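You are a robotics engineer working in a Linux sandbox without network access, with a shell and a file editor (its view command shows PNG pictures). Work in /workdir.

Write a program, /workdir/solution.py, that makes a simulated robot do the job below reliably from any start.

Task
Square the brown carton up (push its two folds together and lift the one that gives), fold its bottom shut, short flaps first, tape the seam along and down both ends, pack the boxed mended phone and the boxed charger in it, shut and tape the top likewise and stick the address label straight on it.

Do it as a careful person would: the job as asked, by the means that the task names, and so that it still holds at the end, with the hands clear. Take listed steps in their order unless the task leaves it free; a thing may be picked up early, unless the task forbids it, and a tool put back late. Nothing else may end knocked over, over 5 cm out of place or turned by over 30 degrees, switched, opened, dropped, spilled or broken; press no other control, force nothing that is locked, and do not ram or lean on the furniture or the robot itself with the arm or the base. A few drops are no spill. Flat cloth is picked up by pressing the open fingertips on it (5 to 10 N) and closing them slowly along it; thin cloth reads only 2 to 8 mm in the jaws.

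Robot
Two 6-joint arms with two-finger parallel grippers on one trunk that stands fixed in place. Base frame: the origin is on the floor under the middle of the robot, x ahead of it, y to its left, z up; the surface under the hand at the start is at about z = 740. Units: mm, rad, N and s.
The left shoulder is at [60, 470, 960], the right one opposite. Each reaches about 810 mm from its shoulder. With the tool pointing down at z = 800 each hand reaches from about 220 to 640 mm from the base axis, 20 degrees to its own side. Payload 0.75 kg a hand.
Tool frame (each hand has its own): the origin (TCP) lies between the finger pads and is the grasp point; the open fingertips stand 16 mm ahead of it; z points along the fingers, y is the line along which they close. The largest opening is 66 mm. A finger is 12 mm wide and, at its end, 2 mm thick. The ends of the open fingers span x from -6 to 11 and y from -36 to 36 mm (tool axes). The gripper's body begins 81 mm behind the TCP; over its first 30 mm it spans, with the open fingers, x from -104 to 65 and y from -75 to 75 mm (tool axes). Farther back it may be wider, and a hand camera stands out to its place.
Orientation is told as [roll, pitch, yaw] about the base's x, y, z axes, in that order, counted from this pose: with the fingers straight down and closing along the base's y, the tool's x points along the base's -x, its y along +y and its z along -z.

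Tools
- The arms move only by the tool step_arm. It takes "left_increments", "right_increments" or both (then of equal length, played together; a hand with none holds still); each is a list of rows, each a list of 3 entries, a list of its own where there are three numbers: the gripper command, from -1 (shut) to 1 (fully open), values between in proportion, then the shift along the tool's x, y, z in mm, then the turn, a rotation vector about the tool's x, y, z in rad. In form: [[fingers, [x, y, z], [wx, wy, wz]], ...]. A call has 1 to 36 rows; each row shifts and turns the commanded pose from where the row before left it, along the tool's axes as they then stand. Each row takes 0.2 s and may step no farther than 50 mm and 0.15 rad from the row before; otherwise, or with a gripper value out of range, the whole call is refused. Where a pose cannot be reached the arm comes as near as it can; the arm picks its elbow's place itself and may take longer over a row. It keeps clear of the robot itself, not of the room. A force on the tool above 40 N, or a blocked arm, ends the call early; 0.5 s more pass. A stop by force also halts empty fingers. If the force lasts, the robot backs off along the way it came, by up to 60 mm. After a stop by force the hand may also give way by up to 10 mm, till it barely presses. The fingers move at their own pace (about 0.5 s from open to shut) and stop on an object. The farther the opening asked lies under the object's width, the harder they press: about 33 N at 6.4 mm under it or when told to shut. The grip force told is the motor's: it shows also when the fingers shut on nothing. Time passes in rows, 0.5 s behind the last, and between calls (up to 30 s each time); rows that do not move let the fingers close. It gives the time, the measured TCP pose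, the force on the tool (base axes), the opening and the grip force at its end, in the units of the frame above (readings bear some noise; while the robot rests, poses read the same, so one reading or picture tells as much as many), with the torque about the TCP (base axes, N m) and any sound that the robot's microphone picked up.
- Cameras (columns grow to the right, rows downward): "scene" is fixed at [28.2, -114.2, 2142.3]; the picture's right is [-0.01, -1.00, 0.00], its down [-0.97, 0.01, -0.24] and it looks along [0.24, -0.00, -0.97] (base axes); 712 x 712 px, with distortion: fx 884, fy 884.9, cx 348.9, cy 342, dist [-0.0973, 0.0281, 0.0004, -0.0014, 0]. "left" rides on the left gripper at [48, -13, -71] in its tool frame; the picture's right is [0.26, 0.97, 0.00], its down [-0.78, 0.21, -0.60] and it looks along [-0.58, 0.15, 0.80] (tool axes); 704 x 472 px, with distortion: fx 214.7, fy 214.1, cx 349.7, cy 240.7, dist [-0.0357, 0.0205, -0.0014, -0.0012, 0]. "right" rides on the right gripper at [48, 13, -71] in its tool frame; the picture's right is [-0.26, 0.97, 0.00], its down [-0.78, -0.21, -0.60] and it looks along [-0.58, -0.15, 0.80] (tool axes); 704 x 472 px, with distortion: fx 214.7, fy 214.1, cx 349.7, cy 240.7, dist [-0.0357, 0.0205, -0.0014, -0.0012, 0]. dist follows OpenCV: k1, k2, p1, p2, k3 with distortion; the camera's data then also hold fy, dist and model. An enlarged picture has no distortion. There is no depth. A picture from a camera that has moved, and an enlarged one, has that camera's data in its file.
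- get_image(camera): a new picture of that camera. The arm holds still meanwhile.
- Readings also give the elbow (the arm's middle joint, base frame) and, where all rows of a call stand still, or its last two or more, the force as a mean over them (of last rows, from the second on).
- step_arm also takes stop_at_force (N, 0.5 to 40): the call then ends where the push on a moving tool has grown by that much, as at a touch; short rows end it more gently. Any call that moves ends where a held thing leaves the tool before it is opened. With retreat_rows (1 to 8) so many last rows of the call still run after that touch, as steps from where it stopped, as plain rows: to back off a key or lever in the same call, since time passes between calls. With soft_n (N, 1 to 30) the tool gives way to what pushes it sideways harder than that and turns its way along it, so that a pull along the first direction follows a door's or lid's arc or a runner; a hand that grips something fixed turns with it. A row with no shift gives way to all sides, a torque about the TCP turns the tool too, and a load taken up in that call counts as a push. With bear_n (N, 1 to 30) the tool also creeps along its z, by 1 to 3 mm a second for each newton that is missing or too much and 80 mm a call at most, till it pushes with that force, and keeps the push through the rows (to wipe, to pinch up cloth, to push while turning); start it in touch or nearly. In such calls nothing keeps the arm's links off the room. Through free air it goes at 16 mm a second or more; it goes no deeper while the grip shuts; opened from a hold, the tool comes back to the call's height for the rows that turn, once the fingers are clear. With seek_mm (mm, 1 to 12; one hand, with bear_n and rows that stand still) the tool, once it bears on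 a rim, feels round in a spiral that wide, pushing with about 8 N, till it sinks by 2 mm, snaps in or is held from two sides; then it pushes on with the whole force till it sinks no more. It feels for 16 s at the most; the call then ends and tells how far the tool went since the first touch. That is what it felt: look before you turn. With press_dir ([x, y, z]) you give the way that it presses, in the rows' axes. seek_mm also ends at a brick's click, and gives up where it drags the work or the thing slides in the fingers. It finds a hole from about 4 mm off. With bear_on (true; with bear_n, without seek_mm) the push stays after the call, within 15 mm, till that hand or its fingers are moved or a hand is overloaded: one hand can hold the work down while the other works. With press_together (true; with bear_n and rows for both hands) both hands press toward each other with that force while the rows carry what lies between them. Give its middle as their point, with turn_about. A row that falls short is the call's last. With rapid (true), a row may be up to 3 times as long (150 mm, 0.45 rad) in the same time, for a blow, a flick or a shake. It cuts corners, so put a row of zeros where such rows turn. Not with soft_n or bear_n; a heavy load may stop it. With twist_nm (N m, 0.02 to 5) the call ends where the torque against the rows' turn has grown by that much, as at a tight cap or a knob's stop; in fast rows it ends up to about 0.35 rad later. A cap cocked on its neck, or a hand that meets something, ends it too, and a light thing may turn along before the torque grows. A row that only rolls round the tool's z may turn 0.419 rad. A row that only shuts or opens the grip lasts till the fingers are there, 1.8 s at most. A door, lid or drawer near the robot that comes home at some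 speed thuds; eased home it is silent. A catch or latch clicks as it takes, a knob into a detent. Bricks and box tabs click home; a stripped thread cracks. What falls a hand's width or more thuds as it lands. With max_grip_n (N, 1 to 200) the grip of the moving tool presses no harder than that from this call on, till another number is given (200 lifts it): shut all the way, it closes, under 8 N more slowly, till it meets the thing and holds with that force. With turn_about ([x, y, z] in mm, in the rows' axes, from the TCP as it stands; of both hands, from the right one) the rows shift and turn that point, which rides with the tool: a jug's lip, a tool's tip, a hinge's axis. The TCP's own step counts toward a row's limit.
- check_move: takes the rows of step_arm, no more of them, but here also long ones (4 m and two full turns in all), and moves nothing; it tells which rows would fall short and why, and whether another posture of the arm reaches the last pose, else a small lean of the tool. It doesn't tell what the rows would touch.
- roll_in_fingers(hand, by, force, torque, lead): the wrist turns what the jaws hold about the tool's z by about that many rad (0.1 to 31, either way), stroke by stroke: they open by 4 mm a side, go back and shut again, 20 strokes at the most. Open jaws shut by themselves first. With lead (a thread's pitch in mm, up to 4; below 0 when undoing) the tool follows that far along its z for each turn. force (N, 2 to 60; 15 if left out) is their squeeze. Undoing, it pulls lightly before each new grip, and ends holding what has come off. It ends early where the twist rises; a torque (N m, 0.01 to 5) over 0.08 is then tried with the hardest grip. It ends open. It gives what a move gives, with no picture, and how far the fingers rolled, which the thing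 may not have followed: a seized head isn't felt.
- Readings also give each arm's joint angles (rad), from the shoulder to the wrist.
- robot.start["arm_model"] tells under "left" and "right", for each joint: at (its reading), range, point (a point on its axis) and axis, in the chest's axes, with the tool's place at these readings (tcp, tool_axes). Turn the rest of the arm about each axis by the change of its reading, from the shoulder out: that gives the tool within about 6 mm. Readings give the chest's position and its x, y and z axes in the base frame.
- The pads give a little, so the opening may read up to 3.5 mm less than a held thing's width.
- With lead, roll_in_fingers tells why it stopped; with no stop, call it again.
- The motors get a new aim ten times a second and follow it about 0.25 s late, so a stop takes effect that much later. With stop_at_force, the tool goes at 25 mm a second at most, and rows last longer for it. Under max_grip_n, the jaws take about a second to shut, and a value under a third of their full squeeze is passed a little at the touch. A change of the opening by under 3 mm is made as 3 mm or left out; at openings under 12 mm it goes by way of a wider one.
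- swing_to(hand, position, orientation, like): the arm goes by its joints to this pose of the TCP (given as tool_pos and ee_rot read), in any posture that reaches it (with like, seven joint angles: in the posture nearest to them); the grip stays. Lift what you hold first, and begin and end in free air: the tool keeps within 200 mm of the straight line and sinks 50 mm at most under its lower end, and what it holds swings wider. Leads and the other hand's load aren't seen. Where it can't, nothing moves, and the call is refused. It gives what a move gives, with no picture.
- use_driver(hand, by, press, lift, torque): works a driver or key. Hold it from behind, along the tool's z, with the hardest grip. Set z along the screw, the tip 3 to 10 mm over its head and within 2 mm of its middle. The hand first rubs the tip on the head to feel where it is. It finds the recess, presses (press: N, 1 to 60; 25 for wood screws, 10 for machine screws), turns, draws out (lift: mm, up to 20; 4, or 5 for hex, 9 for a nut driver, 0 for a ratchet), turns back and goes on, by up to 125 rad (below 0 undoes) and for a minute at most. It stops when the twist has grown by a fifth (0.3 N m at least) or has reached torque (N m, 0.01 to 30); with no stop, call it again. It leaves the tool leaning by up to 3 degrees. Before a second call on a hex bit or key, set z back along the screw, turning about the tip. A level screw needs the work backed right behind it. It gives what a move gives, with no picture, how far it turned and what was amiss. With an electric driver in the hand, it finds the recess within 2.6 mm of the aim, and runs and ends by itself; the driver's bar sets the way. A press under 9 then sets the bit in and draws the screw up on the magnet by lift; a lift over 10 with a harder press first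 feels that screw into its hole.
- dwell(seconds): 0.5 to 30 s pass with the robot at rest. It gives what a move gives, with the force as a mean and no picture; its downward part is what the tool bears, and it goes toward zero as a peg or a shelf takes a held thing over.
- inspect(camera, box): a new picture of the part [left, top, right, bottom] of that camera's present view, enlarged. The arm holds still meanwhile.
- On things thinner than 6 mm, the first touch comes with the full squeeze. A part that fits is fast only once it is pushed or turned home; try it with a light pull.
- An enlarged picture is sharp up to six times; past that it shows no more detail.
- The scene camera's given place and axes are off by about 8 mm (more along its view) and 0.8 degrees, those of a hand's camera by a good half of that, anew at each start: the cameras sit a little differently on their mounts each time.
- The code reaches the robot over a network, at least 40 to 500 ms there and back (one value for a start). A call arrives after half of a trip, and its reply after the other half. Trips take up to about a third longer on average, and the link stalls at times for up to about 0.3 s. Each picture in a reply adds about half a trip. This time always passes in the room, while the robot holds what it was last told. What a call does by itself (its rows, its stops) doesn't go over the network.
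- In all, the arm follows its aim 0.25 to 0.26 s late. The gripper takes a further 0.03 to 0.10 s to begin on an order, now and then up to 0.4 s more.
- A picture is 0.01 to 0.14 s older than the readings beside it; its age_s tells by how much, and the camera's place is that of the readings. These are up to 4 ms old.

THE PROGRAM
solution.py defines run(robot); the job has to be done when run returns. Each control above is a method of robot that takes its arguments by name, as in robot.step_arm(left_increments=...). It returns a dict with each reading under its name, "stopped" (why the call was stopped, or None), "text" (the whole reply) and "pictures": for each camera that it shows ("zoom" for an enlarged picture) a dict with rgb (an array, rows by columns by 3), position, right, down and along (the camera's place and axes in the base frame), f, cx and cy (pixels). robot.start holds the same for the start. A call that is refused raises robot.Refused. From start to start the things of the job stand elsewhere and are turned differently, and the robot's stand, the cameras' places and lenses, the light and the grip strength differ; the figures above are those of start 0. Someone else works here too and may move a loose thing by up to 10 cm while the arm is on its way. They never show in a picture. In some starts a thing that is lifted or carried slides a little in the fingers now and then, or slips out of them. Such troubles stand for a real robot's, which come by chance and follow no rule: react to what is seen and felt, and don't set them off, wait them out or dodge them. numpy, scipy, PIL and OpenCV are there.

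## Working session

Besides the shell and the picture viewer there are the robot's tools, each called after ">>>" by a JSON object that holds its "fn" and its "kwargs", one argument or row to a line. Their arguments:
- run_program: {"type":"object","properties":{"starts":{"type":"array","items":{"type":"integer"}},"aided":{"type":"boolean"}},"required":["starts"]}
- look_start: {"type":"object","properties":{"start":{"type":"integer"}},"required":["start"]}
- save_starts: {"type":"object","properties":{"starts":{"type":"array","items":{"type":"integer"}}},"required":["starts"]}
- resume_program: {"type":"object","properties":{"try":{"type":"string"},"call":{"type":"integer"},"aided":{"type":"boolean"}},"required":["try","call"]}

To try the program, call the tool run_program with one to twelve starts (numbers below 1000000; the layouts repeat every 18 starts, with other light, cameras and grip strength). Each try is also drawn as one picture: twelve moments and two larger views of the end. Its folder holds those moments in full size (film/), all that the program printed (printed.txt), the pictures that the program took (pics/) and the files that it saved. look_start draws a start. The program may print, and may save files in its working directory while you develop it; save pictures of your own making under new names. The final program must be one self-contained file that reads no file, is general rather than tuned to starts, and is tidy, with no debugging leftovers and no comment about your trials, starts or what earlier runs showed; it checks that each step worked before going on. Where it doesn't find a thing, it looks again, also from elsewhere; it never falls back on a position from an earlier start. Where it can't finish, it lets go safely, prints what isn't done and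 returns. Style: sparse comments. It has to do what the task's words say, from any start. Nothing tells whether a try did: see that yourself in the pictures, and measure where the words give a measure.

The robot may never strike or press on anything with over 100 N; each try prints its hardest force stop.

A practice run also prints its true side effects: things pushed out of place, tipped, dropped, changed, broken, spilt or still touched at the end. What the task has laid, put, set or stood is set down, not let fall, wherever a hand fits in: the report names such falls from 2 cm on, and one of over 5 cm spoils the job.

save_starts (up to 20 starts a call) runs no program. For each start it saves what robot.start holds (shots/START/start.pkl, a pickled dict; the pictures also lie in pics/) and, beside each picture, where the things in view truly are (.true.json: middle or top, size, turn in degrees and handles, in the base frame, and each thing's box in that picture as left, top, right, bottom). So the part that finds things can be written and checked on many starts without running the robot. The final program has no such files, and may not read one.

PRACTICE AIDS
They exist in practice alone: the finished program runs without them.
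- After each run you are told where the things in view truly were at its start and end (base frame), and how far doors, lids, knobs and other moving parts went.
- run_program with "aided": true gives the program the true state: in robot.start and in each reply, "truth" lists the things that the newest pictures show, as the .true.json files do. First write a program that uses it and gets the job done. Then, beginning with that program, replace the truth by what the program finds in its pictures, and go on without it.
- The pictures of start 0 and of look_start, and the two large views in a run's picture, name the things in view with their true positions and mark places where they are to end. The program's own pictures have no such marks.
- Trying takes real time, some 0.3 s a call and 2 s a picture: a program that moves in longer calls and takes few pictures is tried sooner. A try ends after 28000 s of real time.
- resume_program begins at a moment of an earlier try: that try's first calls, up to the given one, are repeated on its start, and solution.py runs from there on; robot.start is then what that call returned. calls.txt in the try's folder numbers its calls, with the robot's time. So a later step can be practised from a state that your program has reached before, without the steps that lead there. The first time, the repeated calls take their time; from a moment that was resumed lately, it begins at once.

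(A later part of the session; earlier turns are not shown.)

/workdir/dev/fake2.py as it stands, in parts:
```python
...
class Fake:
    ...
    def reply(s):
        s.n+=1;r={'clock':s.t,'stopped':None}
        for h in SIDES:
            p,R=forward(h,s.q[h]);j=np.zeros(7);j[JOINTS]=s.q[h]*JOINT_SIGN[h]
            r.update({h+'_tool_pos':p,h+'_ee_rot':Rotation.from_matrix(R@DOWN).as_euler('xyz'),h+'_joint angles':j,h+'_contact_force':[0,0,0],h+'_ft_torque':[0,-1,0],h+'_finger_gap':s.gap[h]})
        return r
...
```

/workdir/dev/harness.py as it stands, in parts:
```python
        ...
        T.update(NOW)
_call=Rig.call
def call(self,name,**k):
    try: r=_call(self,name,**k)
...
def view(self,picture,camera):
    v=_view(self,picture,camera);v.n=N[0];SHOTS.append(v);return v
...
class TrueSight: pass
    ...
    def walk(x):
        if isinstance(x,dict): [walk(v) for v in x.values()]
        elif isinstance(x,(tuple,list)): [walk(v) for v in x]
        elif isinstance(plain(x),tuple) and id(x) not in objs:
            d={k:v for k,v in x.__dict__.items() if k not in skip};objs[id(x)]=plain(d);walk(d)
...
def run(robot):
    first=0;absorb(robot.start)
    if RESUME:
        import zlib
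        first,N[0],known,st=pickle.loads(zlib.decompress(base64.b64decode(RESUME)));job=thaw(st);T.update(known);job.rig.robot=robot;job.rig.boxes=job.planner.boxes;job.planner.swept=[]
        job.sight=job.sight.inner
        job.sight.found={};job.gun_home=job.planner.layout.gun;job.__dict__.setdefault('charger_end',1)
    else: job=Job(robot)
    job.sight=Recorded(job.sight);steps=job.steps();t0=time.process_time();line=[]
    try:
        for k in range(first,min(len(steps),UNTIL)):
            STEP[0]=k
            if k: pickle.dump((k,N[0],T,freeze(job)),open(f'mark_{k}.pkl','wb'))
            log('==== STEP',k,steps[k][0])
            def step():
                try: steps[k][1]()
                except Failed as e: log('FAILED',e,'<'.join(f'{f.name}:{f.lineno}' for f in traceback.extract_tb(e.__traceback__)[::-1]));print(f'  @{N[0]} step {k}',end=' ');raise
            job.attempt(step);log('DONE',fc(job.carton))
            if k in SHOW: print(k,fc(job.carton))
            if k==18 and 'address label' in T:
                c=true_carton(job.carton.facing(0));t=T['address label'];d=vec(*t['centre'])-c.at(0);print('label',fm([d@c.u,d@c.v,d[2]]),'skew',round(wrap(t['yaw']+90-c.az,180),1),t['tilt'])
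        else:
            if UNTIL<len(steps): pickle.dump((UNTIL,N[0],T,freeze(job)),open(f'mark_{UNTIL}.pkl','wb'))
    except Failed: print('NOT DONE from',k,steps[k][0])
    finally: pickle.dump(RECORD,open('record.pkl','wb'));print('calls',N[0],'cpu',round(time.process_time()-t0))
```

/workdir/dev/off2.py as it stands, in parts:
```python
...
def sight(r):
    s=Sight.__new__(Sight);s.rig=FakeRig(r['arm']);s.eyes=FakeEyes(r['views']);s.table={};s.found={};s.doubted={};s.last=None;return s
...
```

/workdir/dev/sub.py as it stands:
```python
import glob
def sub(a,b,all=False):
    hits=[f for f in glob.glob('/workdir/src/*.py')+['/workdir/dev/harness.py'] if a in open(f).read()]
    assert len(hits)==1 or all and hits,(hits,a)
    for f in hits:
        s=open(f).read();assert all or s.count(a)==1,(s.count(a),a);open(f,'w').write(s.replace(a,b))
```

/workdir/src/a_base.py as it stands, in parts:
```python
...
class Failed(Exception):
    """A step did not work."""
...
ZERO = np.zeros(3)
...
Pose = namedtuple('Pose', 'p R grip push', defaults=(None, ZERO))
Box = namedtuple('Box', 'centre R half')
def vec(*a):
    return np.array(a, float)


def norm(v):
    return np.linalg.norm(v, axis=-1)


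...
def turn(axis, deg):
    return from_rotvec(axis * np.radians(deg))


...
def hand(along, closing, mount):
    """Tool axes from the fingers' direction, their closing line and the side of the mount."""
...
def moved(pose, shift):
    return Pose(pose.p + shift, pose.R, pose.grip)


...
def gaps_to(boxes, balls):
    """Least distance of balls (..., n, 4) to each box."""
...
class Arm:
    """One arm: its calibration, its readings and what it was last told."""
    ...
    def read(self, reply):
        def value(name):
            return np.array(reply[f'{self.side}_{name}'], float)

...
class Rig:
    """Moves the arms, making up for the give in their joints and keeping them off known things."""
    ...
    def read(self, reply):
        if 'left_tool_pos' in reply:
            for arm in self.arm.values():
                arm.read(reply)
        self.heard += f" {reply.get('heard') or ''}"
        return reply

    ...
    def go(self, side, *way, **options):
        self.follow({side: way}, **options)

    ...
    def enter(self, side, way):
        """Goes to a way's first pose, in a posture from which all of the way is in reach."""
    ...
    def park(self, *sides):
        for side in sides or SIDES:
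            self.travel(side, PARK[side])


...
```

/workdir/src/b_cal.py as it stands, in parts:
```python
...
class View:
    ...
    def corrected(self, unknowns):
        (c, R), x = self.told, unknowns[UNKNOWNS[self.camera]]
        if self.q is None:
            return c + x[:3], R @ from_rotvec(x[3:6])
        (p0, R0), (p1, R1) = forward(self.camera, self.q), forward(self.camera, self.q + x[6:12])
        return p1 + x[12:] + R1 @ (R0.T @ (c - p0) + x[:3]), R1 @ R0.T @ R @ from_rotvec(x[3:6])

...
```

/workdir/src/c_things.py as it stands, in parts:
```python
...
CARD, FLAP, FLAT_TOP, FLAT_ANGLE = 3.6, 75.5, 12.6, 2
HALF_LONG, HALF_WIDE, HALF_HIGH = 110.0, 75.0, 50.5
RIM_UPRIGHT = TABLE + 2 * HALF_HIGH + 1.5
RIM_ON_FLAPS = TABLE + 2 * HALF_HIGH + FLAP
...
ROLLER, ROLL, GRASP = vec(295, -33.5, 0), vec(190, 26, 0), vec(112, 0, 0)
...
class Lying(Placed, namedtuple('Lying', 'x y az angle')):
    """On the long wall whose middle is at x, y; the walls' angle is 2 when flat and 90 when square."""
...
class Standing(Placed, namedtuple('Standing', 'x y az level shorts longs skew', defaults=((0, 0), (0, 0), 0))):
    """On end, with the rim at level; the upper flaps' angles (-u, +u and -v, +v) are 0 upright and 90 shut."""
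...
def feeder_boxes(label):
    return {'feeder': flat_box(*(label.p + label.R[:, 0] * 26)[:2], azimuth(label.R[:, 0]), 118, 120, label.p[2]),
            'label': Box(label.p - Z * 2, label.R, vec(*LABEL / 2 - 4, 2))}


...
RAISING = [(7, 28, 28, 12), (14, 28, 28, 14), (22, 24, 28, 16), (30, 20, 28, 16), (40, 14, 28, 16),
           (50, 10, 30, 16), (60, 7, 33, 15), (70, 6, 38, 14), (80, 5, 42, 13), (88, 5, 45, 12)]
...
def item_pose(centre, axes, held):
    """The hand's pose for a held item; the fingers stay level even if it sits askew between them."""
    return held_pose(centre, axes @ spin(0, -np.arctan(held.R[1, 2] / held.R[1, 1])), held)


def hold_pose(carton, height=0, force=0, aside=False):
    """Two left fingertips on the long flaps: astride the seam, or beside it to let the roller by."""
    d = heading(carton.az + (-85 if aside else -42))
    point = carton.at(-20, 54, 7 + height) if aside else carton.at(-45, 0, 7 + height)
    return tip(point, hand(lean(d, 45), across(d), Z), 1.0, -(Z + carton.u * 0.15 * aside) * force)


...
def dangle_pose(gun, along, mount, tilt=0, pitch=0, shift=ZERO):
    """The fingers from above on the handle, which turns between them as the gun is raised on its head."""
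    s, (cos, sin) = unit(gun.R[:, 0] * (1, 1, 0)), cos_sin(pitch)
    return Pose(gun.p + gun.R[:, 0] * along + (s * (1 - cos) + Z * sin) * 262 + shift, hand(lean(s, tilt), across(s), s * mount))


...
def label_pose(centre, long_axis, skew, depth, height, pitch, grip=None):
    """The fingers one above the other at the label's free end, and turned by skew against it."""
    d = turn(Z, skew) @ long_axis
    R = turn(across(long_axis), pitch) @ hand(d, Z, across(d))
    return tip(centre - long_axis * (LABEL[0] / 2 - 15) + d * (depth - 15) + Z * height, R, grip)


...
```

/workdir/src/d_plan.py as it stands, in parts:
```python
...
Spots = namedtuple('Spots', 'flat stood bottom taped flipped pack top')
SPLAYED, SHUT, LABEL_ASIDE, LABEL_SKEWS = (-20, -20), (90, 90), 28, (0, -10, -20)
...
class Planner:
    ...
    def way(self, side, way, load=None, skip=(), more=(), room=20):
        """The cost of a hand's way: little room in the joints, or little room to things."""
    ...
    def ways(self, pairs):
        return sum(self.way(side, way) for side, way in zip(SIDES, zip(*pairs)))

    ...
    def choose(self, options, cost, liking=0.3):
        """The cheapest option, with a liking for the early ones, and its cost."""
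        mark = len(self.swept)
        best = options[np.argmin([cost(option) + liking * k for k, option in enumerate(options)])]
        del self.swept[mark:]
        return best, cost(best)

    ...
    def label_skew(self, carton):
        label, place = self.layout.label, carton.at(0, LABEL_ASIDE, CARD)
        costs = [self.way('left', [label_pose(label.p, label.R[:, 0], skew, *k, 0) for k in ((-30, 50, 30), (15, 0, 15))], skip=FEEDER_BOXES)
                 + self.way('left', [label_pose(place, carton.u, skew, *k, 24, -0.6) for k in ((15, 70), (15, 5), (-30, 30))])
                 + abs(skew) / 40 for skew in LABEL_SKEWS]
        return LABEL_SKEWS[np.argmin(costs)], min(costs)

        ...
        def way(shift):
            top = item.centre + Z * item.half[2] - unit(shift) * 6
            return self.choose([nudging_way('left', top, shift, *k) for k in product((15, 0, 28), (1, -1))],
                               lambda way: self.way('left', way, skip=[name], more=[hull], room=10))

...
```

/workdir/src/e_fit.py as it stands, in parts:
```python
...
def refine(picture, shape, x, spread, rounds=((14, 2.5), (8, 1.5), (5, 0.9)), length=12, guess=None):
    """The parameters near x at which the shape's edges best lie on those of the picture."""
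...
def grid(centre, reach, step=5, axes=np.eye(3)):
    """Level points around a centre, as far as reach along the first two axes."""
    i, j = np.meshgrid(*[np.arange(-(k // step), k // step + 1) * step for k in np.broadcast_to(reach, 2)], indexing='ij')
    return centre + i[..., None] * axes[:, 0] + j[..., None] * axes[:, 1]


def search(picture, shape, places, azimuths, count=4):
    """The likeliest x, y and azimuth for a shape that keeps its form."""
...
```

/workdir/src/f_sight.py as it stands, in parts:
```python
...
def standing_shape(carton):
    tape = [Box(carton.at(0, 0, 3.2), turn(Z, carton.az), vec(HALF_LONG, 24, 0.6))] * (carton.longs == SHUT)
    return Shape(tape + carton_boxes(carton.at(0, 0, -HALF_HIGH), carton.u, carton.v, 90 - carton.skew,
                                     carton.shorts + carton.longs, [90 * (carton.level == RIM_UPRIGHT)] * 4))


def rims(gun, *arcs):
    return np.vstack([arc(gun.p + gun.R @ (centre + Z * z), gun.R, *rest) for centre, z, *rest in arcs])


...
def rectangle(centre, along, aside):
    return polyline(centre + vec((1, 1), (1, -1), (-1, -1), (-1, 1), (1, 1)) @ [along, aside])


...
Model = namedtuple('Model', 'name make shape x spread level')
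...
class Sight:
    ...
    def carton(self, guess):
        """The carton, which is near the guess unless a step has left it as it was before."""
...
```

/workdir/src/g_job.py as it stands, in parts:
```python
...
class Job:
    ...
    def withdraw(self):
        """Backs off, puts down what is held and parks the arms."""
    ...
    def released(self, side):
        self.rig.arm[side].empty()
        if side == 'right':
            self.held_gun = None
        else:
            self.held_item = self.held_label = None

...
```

View /workdir/pics/m.png

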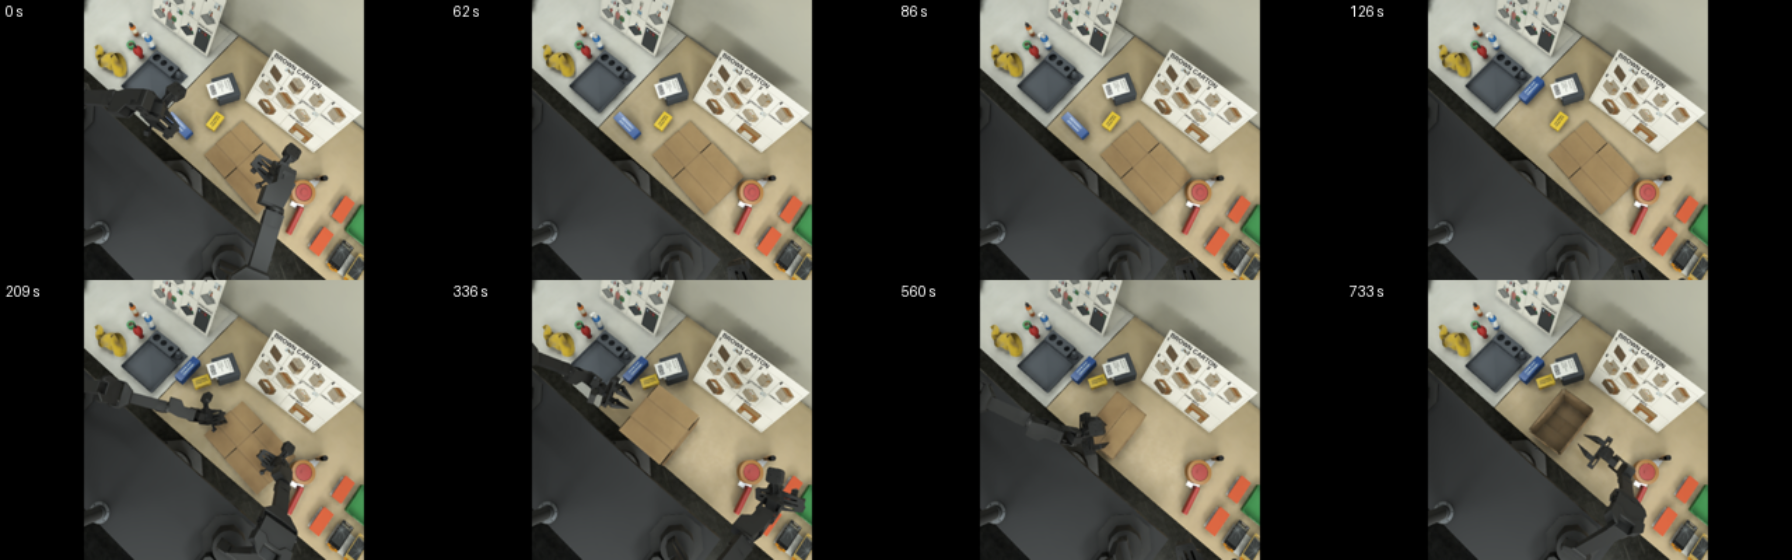

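```bash
cd /workdir && python3 - <<'E'
import sys; sys.path.insert(0,'dev')
from sub import sub
sub("15))[0], 15, 6)\n        return self.choose(options, cost)","15))[0], 9, 5)\n        return self.choose(options, cost)")
sub("around, hover=70, lift=30):","around, hover=70):")
sub("moved(self.left.aim, Z * lift), step=10)","moved(self.left.aim, Z * hover), step=10)")
sub("standing_shape(carton).boxes, 170, 170)","standing_shape(carton).boxes, 170)")
E
python3 - <<'E'
import ast,re,collections
src=''.join(open(f'/workdir/src/{f}').read() for f in sorted(__import__('os').listdir('/workdir/src')) if f.endswith('.py'))
t=ast.parse(src);words=collections.Counter(re.findall(r'[A-Za-z_]\w*',src))
for n in ast.walk(t):
    if isinstance(n,(ast.FunctionDef,ast.ClassDef)) and words[n.name]<2: print('unused def',n.name)
for n in t.body:
    if isinstance(n,ast.Assign):
        for k in ast.walk(n.targets[0]):
            if isinstance(k,ast.Name) and words[k.id]<2: print('unused const',k.id)
for f in ast.walk(t):
    if isinstance(f,ast.FunctionDef):
        st={k.id for k in ast.walk(f) if isinstance(k,ast.Name) and isinstance(k.ctx,ast.Store)}|{a.arg for a in f.args.args}
        ld={k.id for k in ast.walk(f) if isinstance(k,ast.Name) and isinstance(k.ctx,ast.Load)}
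        if st-ld-{'_','self'}: print(f.name,st-ld-{'_','self'})
attrs=collections.Counter(k.attr for k in ast.walk(t) if isinstance(k,ast.Attribute) and isinstance(k.ctx,ast.Load))
print({k.attr for k in ast.walk(t) if isinstance(k,ast.Attribute) and isinstance(k.ctx,ast.Store)}-set(attrs))
print(max(map(len,src.splitlines())),sum(len(l)>130 for l in src.splitlines()),sum(len(l)>120 for l in src.splitlines()))
E
grep -n "views\b" src/b_cal.py | tail -5; grep -n "Lying(.*, 2)\|(2, -20" src/*.py
```

```text
{'force'}
149 25 67
158:        views = [self.zoom(vec(480, 80, 780), 330), self.zoom(vec(520, -340, 780), 330)]
161:            views += [self.picture(side) for side in SIDES]
163:        self.errors, support = calibrate(views)
169:        for view in views + [self.whole]:
171:        return views
src/d_plan.py:10:PREFERRED = Spots(Lying(365, -120, -90, 2), Standing(380, -110, -90, RIM_ON_FLAPS), Standing(375, -150, 2, RIM_ON_FLAPS),
src/d_plan.py:60:        return self.choose((1, -1), lambda mount: self.ways([fold_poses(flat, *k, mount) for k in [(2, -20, 28, 12)] + RAISING[3::3]]))
src/f_sight.py:257:        flat = self.last = self.find([carton_model(Lying(400, -100, -90, 2))], (190, 220), np.arange(-39, 40, 3))
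```

```bash
cd /workdir && python3 - <<'E'
import sys; sys.path.insert(0,'dev')
from sub import sub
sub("""        for view in views + [self.whole]:
            view.c, view.R = view.corrected(self.errors)
        return views
""","""        self.whole.c, self.whole.R = self.whole.corrected(self.errors)
""")
sub("Spots(Lying(365, -120, -90, 2),","Spots(Lying(365, -120, -90, FLAT_ANGLE),")
sub("[(2, -20, 28, 12)] + RAISING","[(FLAT_ANGLE, -20, 28, 12)] + RAISING")
sub("Lying(400, -100, -90, 2)","Lying(400, -100, -90, FLAT_ANGLE)")
sub("np.zeros(6), ZERO\n        self.rising","np.zeros(6), np.zeros(3)\n        self.rising")
sub("self.force, self.torque, self.gap = value('contact_force'), value('ft_torque'), float","self.torque, self.gap = value('ft_torque'), float")
sub("""    def take_label(self, skew):
        rig = self.rig
        label = self.feeder = self.sight.label(self.feeder)
        rig.boxes.update(feeder_boxes(label))
        if not self.label_waits():
            raise Failed('there is no label on the feeder')

        def pose(*k):
            return label_pose(label.p, label.R[:, 0], skew, *k)

        rig.enter(""","""    def feeder_pose(self, *key):
        return label_pose(self.feeder.p, self.feeder.R[:, 0], self.label_skew, *key)

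    def take_label(self):
        rig, pose = self.rig, self.feeder_pose
        self.feeder = self.sight.label(self.feeder)
        rig.boxes.update(feeder_boxes(self.feeder))
        if not self.label_waits():
            raise Failed('there is no label on the feeder')
        rig.enter(""")
sub("""    def label_waits(self):""","""    def return_label(self):
        rig, pose = self.rig, self.feeder_pose
        rig.enter('left', [pose(15, 115, 24), pose(15, 5, 24)])
        rig.go('left', pose(15, 5, 24), pose(15, 5, 24, 0.0), pose(-30, 25, 24), step=6)
        self.released('left')
        rig.park()

    def label_waits(self):""")
sub("""        rig, skew = self.rig, self.planner.label_skew(carton)[0]
        if not self.held_label:
            self.take_label(skew)
        slid = ZERO
""","""        if not self.held_label:
            self.label_skew = self.planner.label_skew(carton)[0]
            self.take_label()
        rig, skew, slid = self.rig, self.label_skew, ZERO
""")
sub("        self.charger_end = 1\n","        self.charger_end, self.label_skew = 1, 0\n")
sub("""            except Failed as reason:
                print('Trying again:' if tries_left else 'Giving up:', reason)
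                self.withdraw()
                if not tries_left:
                    raise
""","""            except (Failed, ValueError) as reason:
                print('Trying again:' if tries_left else 'Giving up:', reason)
                self.withdraw()
        if self.held_label:
            self.return_label()
        raise Failed('too many tries')
""")
E
python3 - <<'E'
s=open('/workdir/dev/harness.py').read()
s=s.replace("_call=Rig.call\n","_read=Arm.read\ndef read(self,reply): _read(self,reply);self.force=np.array(reply[self.side+'_contact_force'])\nArm.read=read\n_call=Rig.call\n",1)
s=s.replace("job.__dict__.setdefault('charger_end',1)","job.__dict__.setdefault('charger_end',1);job.__dict__.setdefault('label_skew',0)")
open('/workdir/dev/harness.py','w').write(s)
E
awk 'length>128 {print FILENAME":"FNR": "$0}' src/*.py
```

```text
src/c_things.py:60:         return Box(self.at(c, 0, s + 2), turn(Z, self.az), vec(HALF_LONG + abs(c) + CARD * s / HALF_WIDE, HALF_HIGH + FLAP, s + CARD))
src/c_things.py:188:     return carrying(pose, [(0, 126, 0), (0, 150, 0), (0, 195, 0), (15, 200, 0.1), (30, 200, 0.2), (45, 200, 0.3), (90, 190, 0.6),
src/c_things.py:253: ROLLING = [(0, 0, 0), (0, 6, 0), (15, 14, 0), (30, 20, -4), (45, 24, -8), (55, 26, -12), (62, 28, -16), (65, 30, -20, -20, 10, 35)]
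src/c_things.py:272:     return Pose(gun.p + gun.R[:, 0] * along + (s * (1 - cos) + Z * sin) * 262 + shift, hand(lean(s, tilt), across(s), s * mount))
src/c_things.py:281:     down = [dangle_pose(home, 37, mount * np.sign(gun.R[2, 2]), tilt, pitch, home.R[:, 0] * (pitch / 4 - short * (pitch > 12)) + Z * rise)
src/c_things.py:282:             for pitch, tilt, rise in ((90, 0, 35), (90, 14, 25), (78, 14, 0), (60, 6, 0), (45, 0, 0), (30, 0, 0), (15, 0, 0), (10, 0, 0), (0, 0, 0))]
src/c_things.py:311: TAPING = [(138, -25, 0), (138, -52, 0), (124, -52, 0, -20), (124, 24, 0), (30, 16, 3), (-50, 16, 16), (-108, 17, 22), (-122, 17, 45),
src/c_things.py:312:           (-133, 3, 62), (-134, -16, 63), (-124, -48, 56, 15), (-125, -49, 38, 15), (-142, -40, 40), (-150, 40, 55), (-100, 80, 55)]
src/d_plan.py:10: PREFERRED = Spots(Lying(365, -120, -90, FLAT_ANGLE), Standing(380, -110, -90, RIM_ON_FLAPS), Standing(375, -150, 2, RIM_ON_FLAPS),
src/d_plan.py:60:         return self.choose((1, -1), lambda mount: self.ways([fold_poses(flat, *k, mount) for k in [(FLAT_ANGLE, -20, 28, 12)] + RAISING[3::3]]))
src/d_plan.py:63:         return self.choose((1, -1), lambda mount: self.way(side, [swivel_pose(carton, goal, flap, mount, t, 60 * (t in (0, 1)))[0]
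src/d_plan.py:68:         costs = [self.way('left', [label_pose(label.p, label.R[:, 0], skew, *k, 0) for k in ((-30, 50, 30), (15, 0, 15))], skip=FEEDER_BOXES)
src/d_plan.py:109:         return self.sealing(carton) + self.label_skew(carton)[1] + self.way('right', [dab_pose(carton, a, LABEL_ASIDE, 40) for a in (-40, 40)])
src/d_plan.py:144:             spot = min([spot._replace(x=spot.x + dx, y=spot.y + dy) for dx in (0, step, -step) for dy in offsets], key=lambda s: cost(k, s))
src/d_plan.py:167:             gaps = np.r_[gaps_to(others, outline(midway, 15)), gaps_to(others, outline(place, 15)) - 8, gaps_to([place], self.layout.clutter) + 8]
src/d_plan.py:199:         return shortfall(gaps_to([hull] + [box for name, box in self.boxes.items() if name not in GUN_BOXES], balls), 0, 8).sum()
src/d_plan.py:215:             return self.choose([tipping_way(gun, side, *k) for k in product((20, 35, 5), (1, -1))], lambda way: self.gun_way(way, hull))
src/d_plan.py:235:         return way(self.choose([heading(az) * far for far in (80, 160, 240, 320) for az in range(0, 360, 30)], cost, 0.03)[0])[0]
src/e_fit.py:30:         t = np.array([side * (box.half - 0.4) - (points - box.centre) @ box.R for side in (-1, 1)]) / ((eye - points) @ box.R + 1e-9)
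src/e_fit.py:60:         return self.view.inside(self.view.project(points), 4) & ~hidden(points, self.view.c, self.boxes + list(boxes), self.balls)
src/e_fit.py:105:         return cv2.GaussianBlur(np.dstack([(dx * dx - dy * dy).sum(-1), 2 * (dx * dy).sum(-1)]) / energy[..., None], (0, 0), 2.5 * scale)
src/e_fit.py:157:             along = sample(field, view.project(ends.mean(1) + (places - centre)[:, None])) * np.c_[dy * dy - dx * dx, -2 * dx * dy]
src/f_sight.py:10:     walls = [(u * HALF_LONG * s, side * s, w, HALF_WIDE, CARD) for s in (-1, 1)] + [(w * HALF_WIDE * s, v * s, u, HALF_LONG, 0) for s in (-1, 1)]
src/f_sight.py:48:         lines = [rims(gun, (ROLL, 25, 54.5, 24), (ROLL, 25, 38.4, 18), (ROLL, 25, 36.8, 18), (ROLL, 28, 14.5, 8), (ROLLER, 27, 12.5, 7))]
src/f_sight.py:82:     return Shape([], np.vstack([label_lines(label), rectangle(label.p + label.R @ vec(30, 0, -2), *(label.R[:, :2] * (54.5, 59.3)).T)[[0, 1, 3]]]))
src/f_sight.py:100:     return Model('carton', make, standing_shape, (*carton[:3], carton.skew, *loose), [6, 6, 2, 2] + [6] * len(loose), carton.level)
src/f_sight.py:342:         fit = max([refine(picture, lambda *x: hanging_label_shape(arm, skew, *x), (along, aside, twist, 23, -1), (5, 5, 4, 4, 1.5))
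src/f_sight.py:374:         starts = search(picture, lambda *x: model.shape(model.make(*x)), grid(centre, 30, 3).reshape(-1, 3), az + np.arange(-21, 22, 3))
src/g_job.py:61:                 self.rig.go(side, moved(arm.aim, -arm.aim.R[:, 2] * 30 * (arm.load is None) + Z * 10), moved(arm.aim, Z * 80), step=12)
src/g_job.py:182:             return item_pose(carton.at(along, aside, height + up), turn(carton.v, -tilt) @ turn(Z, carton.az + 90), self.held_item[1])
src/g_job.py:426:         return norm(gun.p + gun.R @ ROLL - self.gun_home.p - self.gun_home.R @ ROLL) < 35 and norm(rotvec(gun.R.T @ self.gun_home.R)) < 0.25
src/g_job.py:527:                 rig.go('left', hold_pose(carton, 25), hold_pose(carton, 20, aside=True), hold_pose(carton, 0, 20, True), step=10)
src/g_job.py:600:             return label_pose(carton.at(-slid[0], LABEL_ASIDE - slid[1], CARD), heading(carton.az - slid[2]), skew, depth, height, 24, grip)
```

```bash
cd /workdir && cp -r src /tmp/src_before && python3 - <<'E'
import sys,ast,glob; sys.path.insert(0,'dev')
from sub import sub
def tree(): return ast.dump(ast.parse(''.join(open(f).read() for f in sorted(glob.glob('src/*.py')))))
t0=tree()
def br(a,mark,col):
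    """break line a before mark, with the rest indented to col"""
    i=a.index(mark);sub(a,a[:i].rstrip()+'\n'+' '*col+a[i:])
L={}
for f in glob.glob('src/*.py'):
    for n,l in enumerate(open(f).read().split('\n'),1): L[f[4],n]=l
def b(f,n,mark,after):
    l=L[f,n];br(l,mark,l.index(after)+len(after))
b('c',60,'vec(HALF_LONG','Box(')
b('c',253,'(65, 30','ROLLING = [')
b('c',272,'hand(lean','Pose(')
b('c',281,'home.R[:, 0] *','dangle_pose(')
b('c',282,'(30, 0, 0)','rise in (')
b('d',60,'for k in','self.ways([')
b('d',68,'skip=FEEDER',"self.way(")
b('d',144,'key=lambda','min(')
b('d',167,'gaps_to([place]','np.r_[')
b('d',215,'lambda way:','self.choose(')
b('d',235,'cost, 0.03','self.choose(')
b('e',105,'(0, 0), 2.5','cv2.GaussianBlur(')
b('f',48,'(ROLL, 28','rims(')
b('f',82,'rectangle(','np.vstack([')
b('f',100,'[6, 6, 2, 2]','Model(')
b('f',342,'(along, aside, twist, 23','refine(')
b('f',374,'grid(centre','search(')
b('g',61,'moved(arm.aim, Z * 80)','self.rig.go(')
b('g',182,'turn(carton.v','item_pose(')
b('g',527,'hold_pose(carton, 0, 20','rig.go(')
b('g',600,'skew, depth','label_pose(')
sub("""(45, 200, 0.3), (90, 190, 0.6),
                           (135,""","""(45, 200, 0.3),
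                           (90, 190, 0.6), (135,""")
sub("""(0, 195, 0), (15, 200, 0.1), (30, 200, 0.2), (45, 200, 0.3),
                           (90, 190, 0.6), (135, 165, 0.9), (160, 125, 1), (180, 69, 1), (180, 54, 1)], (40, 20), (40, 25))""","""(0, 195, 0), (15, 200, 0.1), (30, 200, 0.2), (45, 200, 0.3),
                           (90, 190, 0.6), (135, 165, 0.9), (160, 125, 1), (180, 69, 1), (180, 54, 1)], (40, 20), (40, 25))""")
sub(L['c',311]+'\n'+L['c',312],"""TAPING = [(138, -25, 0), (138, -52, 0), (124, -52, 0, -20), (124, 24, 0),
          (30, 16, 3), (-50, 16, 16), (-108, 17, 22), (-122, 17, 45),
          (-133, 3, 62), (-134, -16, 63), (-124, -48, 56, 15), (-125, -49, 38, 15),
          (-142, -40, 40), (-150, 40, 55), (-100, 80, 55)]""")
sub(L['d',10]+'\n'+L['d',11]+'\n'+L['d',12],"""PREFERRED = Spots(flat=Lying(365, -120, -90, FLAT_ANGLE),
                  stood=Standing(380, -110, -90, RIM_ON_FLAPS),
                  bottom=Standing(375, -150, 2, RIM_ON_FLAPS),
                  taped=Standing(375, -150, 2, RIM_ON_FLAPS, SHUT, SHUT),
                  flipped=Standing(380, -110, 0, RIM_UPRIGHT),
                  pack=Standing(340, 0, -90, RIM_UPRIGHT, longs=SPLAYED),
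                  top=Standing(385, -150, 1, RIM_UPRIGHT))""") if 0 else None
def paren(f,n,head,mark):
    l=L[f,n];i=l.index(head)+len(head);j=l.index(mark)
    sub(l,l[:i]+'('+l[i:j].rstrip()+'\n'+' '*(i+1)+l[j:]+')')
paren('d',109,'return ',"+ self.way('right'")
paren('e',30,'t = ','/ ((eye')
paren('e',60,'return ','& ~hidden')
paren('e',157,'along = ','* np.c_[')
paren('f',10,'walls = ','+ [(w * HALF')
paren('g',426,'return ','and norm(rotvec')
print(tree()==t0)
sub(L['d',10]+'\n'+L['d',11]+'\n'+L['d',12],"""PREFERRED = Spots(flat=Lying(365, -120, -90, FLAT_ANGLE),
                  stood=Standing(380, -110, -90, RIM_ON_FLAPS),
                  bottom=Standing(375, -150, 2, RIM_ON_FLAPS),
                  taped=Standing(375, -150, 2, RIM_ON_FLAPS, SHUT, SHUT),
                  flipped=Standing(380, -110, 0, RIM_UPRIGHT),
                  pack=Standing(340, 0, -90, RIM_UPRIGHT, longs=SPLAYED),
                  top=Standing(385, -150, 1, RIM_UPRIGHT))""")
print(L['d',10],L['d',11],L['d',12],sep='\n')
E
awk 'length>128 {print FILENAME":"FNR": "$0}' src/*.py; sed -n 36,75p src/g_job.py; tail -15 src/g_job.py; grep -n "#" src/*.py | cut -c1-200
```

```text
True
PREFERRED = Spots(Lying(365, -120, -90, FLAT_ANGLE), Standing(380, -110, -90, RIM_ON_FLAPS), Standing(375, -150, 2, RIM_ON_FLAPS),
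                  Standing(375, -150, 2, RIM_ON_FLAPS, SHUT, SHUT), Standing(380, -110, 0, RIM_UPRIGHT),
                  Standing(340, 0, -90, RIM_UPRIGHT, longs=SPLAYED), Standing(385, -150, 1, RIM_UPRIGHT))
src/d_plan.py:68:         return self.choose((1, -1), lambda mount: self.way(side, [swivel_pose(carton, goal, flap, mount, t, 60 * (t in (0, 1)))[0]
src/d_plan.py:208:         return shortfall(gaps_to([hull] + [box for name, box in self.boxes.items() if name not in GUN_BOXES], balls), 0, 8).sum()
                ('tape the top', lambda: self.tape(self.spots.top)),
                ('stick the label on', self.label),
                ('put the tape gun back', lambda: self.restore_gun(self.at_home))]

    def attempt(self, step):
        for tries_left in range(TRIES)[::-1]:
            try:
                return step()
            except (Failed, ValueError) as reason:
                print('Trying again:' if tries_left else 'Giving up:', reason)
                self.withdraw()
        if self.held_label:
            self.return_label()
        raise Failed('too many tries')

    def withdraw(self):
        """Backs off, puts down what is held and parks the arms."""
        for side, arm in self.rig.arm.items():
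            if np.allclose(arm.q_aim, PARK[side]):
                continue
            with suppress(Failed):
                if arm.load is not None and arm.gap < 10 and not self.held_label:
                    self.released(side)
                if arm.load is None and arm.gap > 2 and arm.aim.grip == -1:
                    self.rig.fingers(side, min(1.0, (arm.gap + 25) / 33 - 1))
                self.rig.go(side, moved(arm.aim, -arm.aim.R[:, 2] * 30 * (arm.load is None) + Z * 10),
                            moved(arm.aim, Z * 80), step=12)
        for _ in range(2):
            with suppress(Failed):
                if self.held_gun:
                    self.rig.park('left')
                    self.return_gun()
                if self.held_item:
                    self.set_down(self.places[self.held_item[0]])
                return self.rig.park()

    def released(self, side):
        self.rig.arm[side].empty()
        if side == 'right':
            self.held_gun = None
        az = self.sight.label_at(carton.at(0, LABEL_ASIDE, CARD), carton.az)
        if az is None or abs(az - carton.az) > 6:
            raise Failed('the label is not on straight')


def run(robot):
    job = Job(robot)
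    steps = job.steps()
    for k, (_, step) in enumerate(steps):
        try:
            job.attempt(step)
        except Failed:
            print('Not done:', '; '.join(what for what, _ in steps[k:]))
            return
    print('The carton is packed, taped and labelled.')
src/a_base.py:21:# ---------------------------------------------------------------- geometry
src/a_base.py:111:# -------------------------------------------------------------- kinematics
src/a_base.py:119:BENT = LOW + vec(0, 0, 0.14, 0, 0, 0)  # a stretched elbow follows its aim badly
src/a_base.py:270:# ------------------------------------------------------------------ motion
src/a_base.py:476:        with suppress(Refused):  # brings the robot's own aim back in line with ours
src/b_cal.py:3:# ------------------------------------------------------------- calibration
src/b_cal.py:13:# Planes on which pictures are laid flat for matching: corner, step to the right, step down, size.
src/b_cal.py:16:# Unknowns: camera shift, camera turn and, for an arm, joint offsets and shift of its base.
src/c_things.py:3:# ------------------------------------------------------------------ things
src/c_things.py:13:# The gun's axes: from the handle's end towards the head, towards the roll, and off the side plate.
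src/c_things.py:17:# How it can lie (on its plate, overturned, on edge roll down or up), the height of its roll and a red spot on it.
src/c_things.py:114:# -------------------------------------------------------------- hand poses
src/c_things.py:138:# Walls' angle, how much closer than the folds the hands are sent, and the hands' leans.
src/c_things.py:253:# The gun's roll, pitch and yaw, and its roller's shift.
src/d_plan.py:3:# ---------------------------------------------------------------- planning
src/e_fit.py:3:# ----------------------------------------------- fitting shapes to pictures
src/e_fit.py:11:Fit = namedtuple('Fit', 'x score weight', defaults=(0,))  # the edges' support: its mean, and its sum beyond chance
src/f_sight.py:3:# ------------------------------------------------------------------- sight
src/f_sight.py:92:# x holds a thing's x, y and azimuth and what else gives its shape; make turns these into the thing.
src/f_sight.py:146:# A thing's tones less the table's, weighted like this, come to about FULL_COLOUR unless it glares.
src/f_sight.py:358:        def stands_out(points):  # by its colour or its glare
src/g_job.py:3:# --------------------------------------------------------------------- job
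src/g_job.py:98:    # ------------------------------------------------------------ the items
src/g_job.py:129:        half = min(item.half, item.half[[0, 2, 1]], key=lambda half: abs(2 * half[1] - width))  # the grip tells its face
src/g_job.py:196:            aside -= 4 * np.sign(slope)  # the higher end has caught on the rim
src/g_job.py:231:    # ----------------------------------------------------------- the carton
src/g_job.py:267:                arm.shift += Z * error  # in place: the hand's camera shares it
src/g_job.py:381:            if side == 'right':  # the drag skews the untaped walls: go through their play and halfway back
src/g_job.py:419:    # ------------------------------------------------------------- the tape
src/g_job.py:566:    # ------------------------------------------------------------ the label
```

```bash
cd /workdir && cat src/*.py > solution.py && python3 -m py_compile solution.py && wc -l solution.py && grep -n "pickle\|open(\|truth\|harness" solution.py | head; ls runs | tail -3
```

```text
2465 solution.py
104_start51
104_start52
104_start53
```

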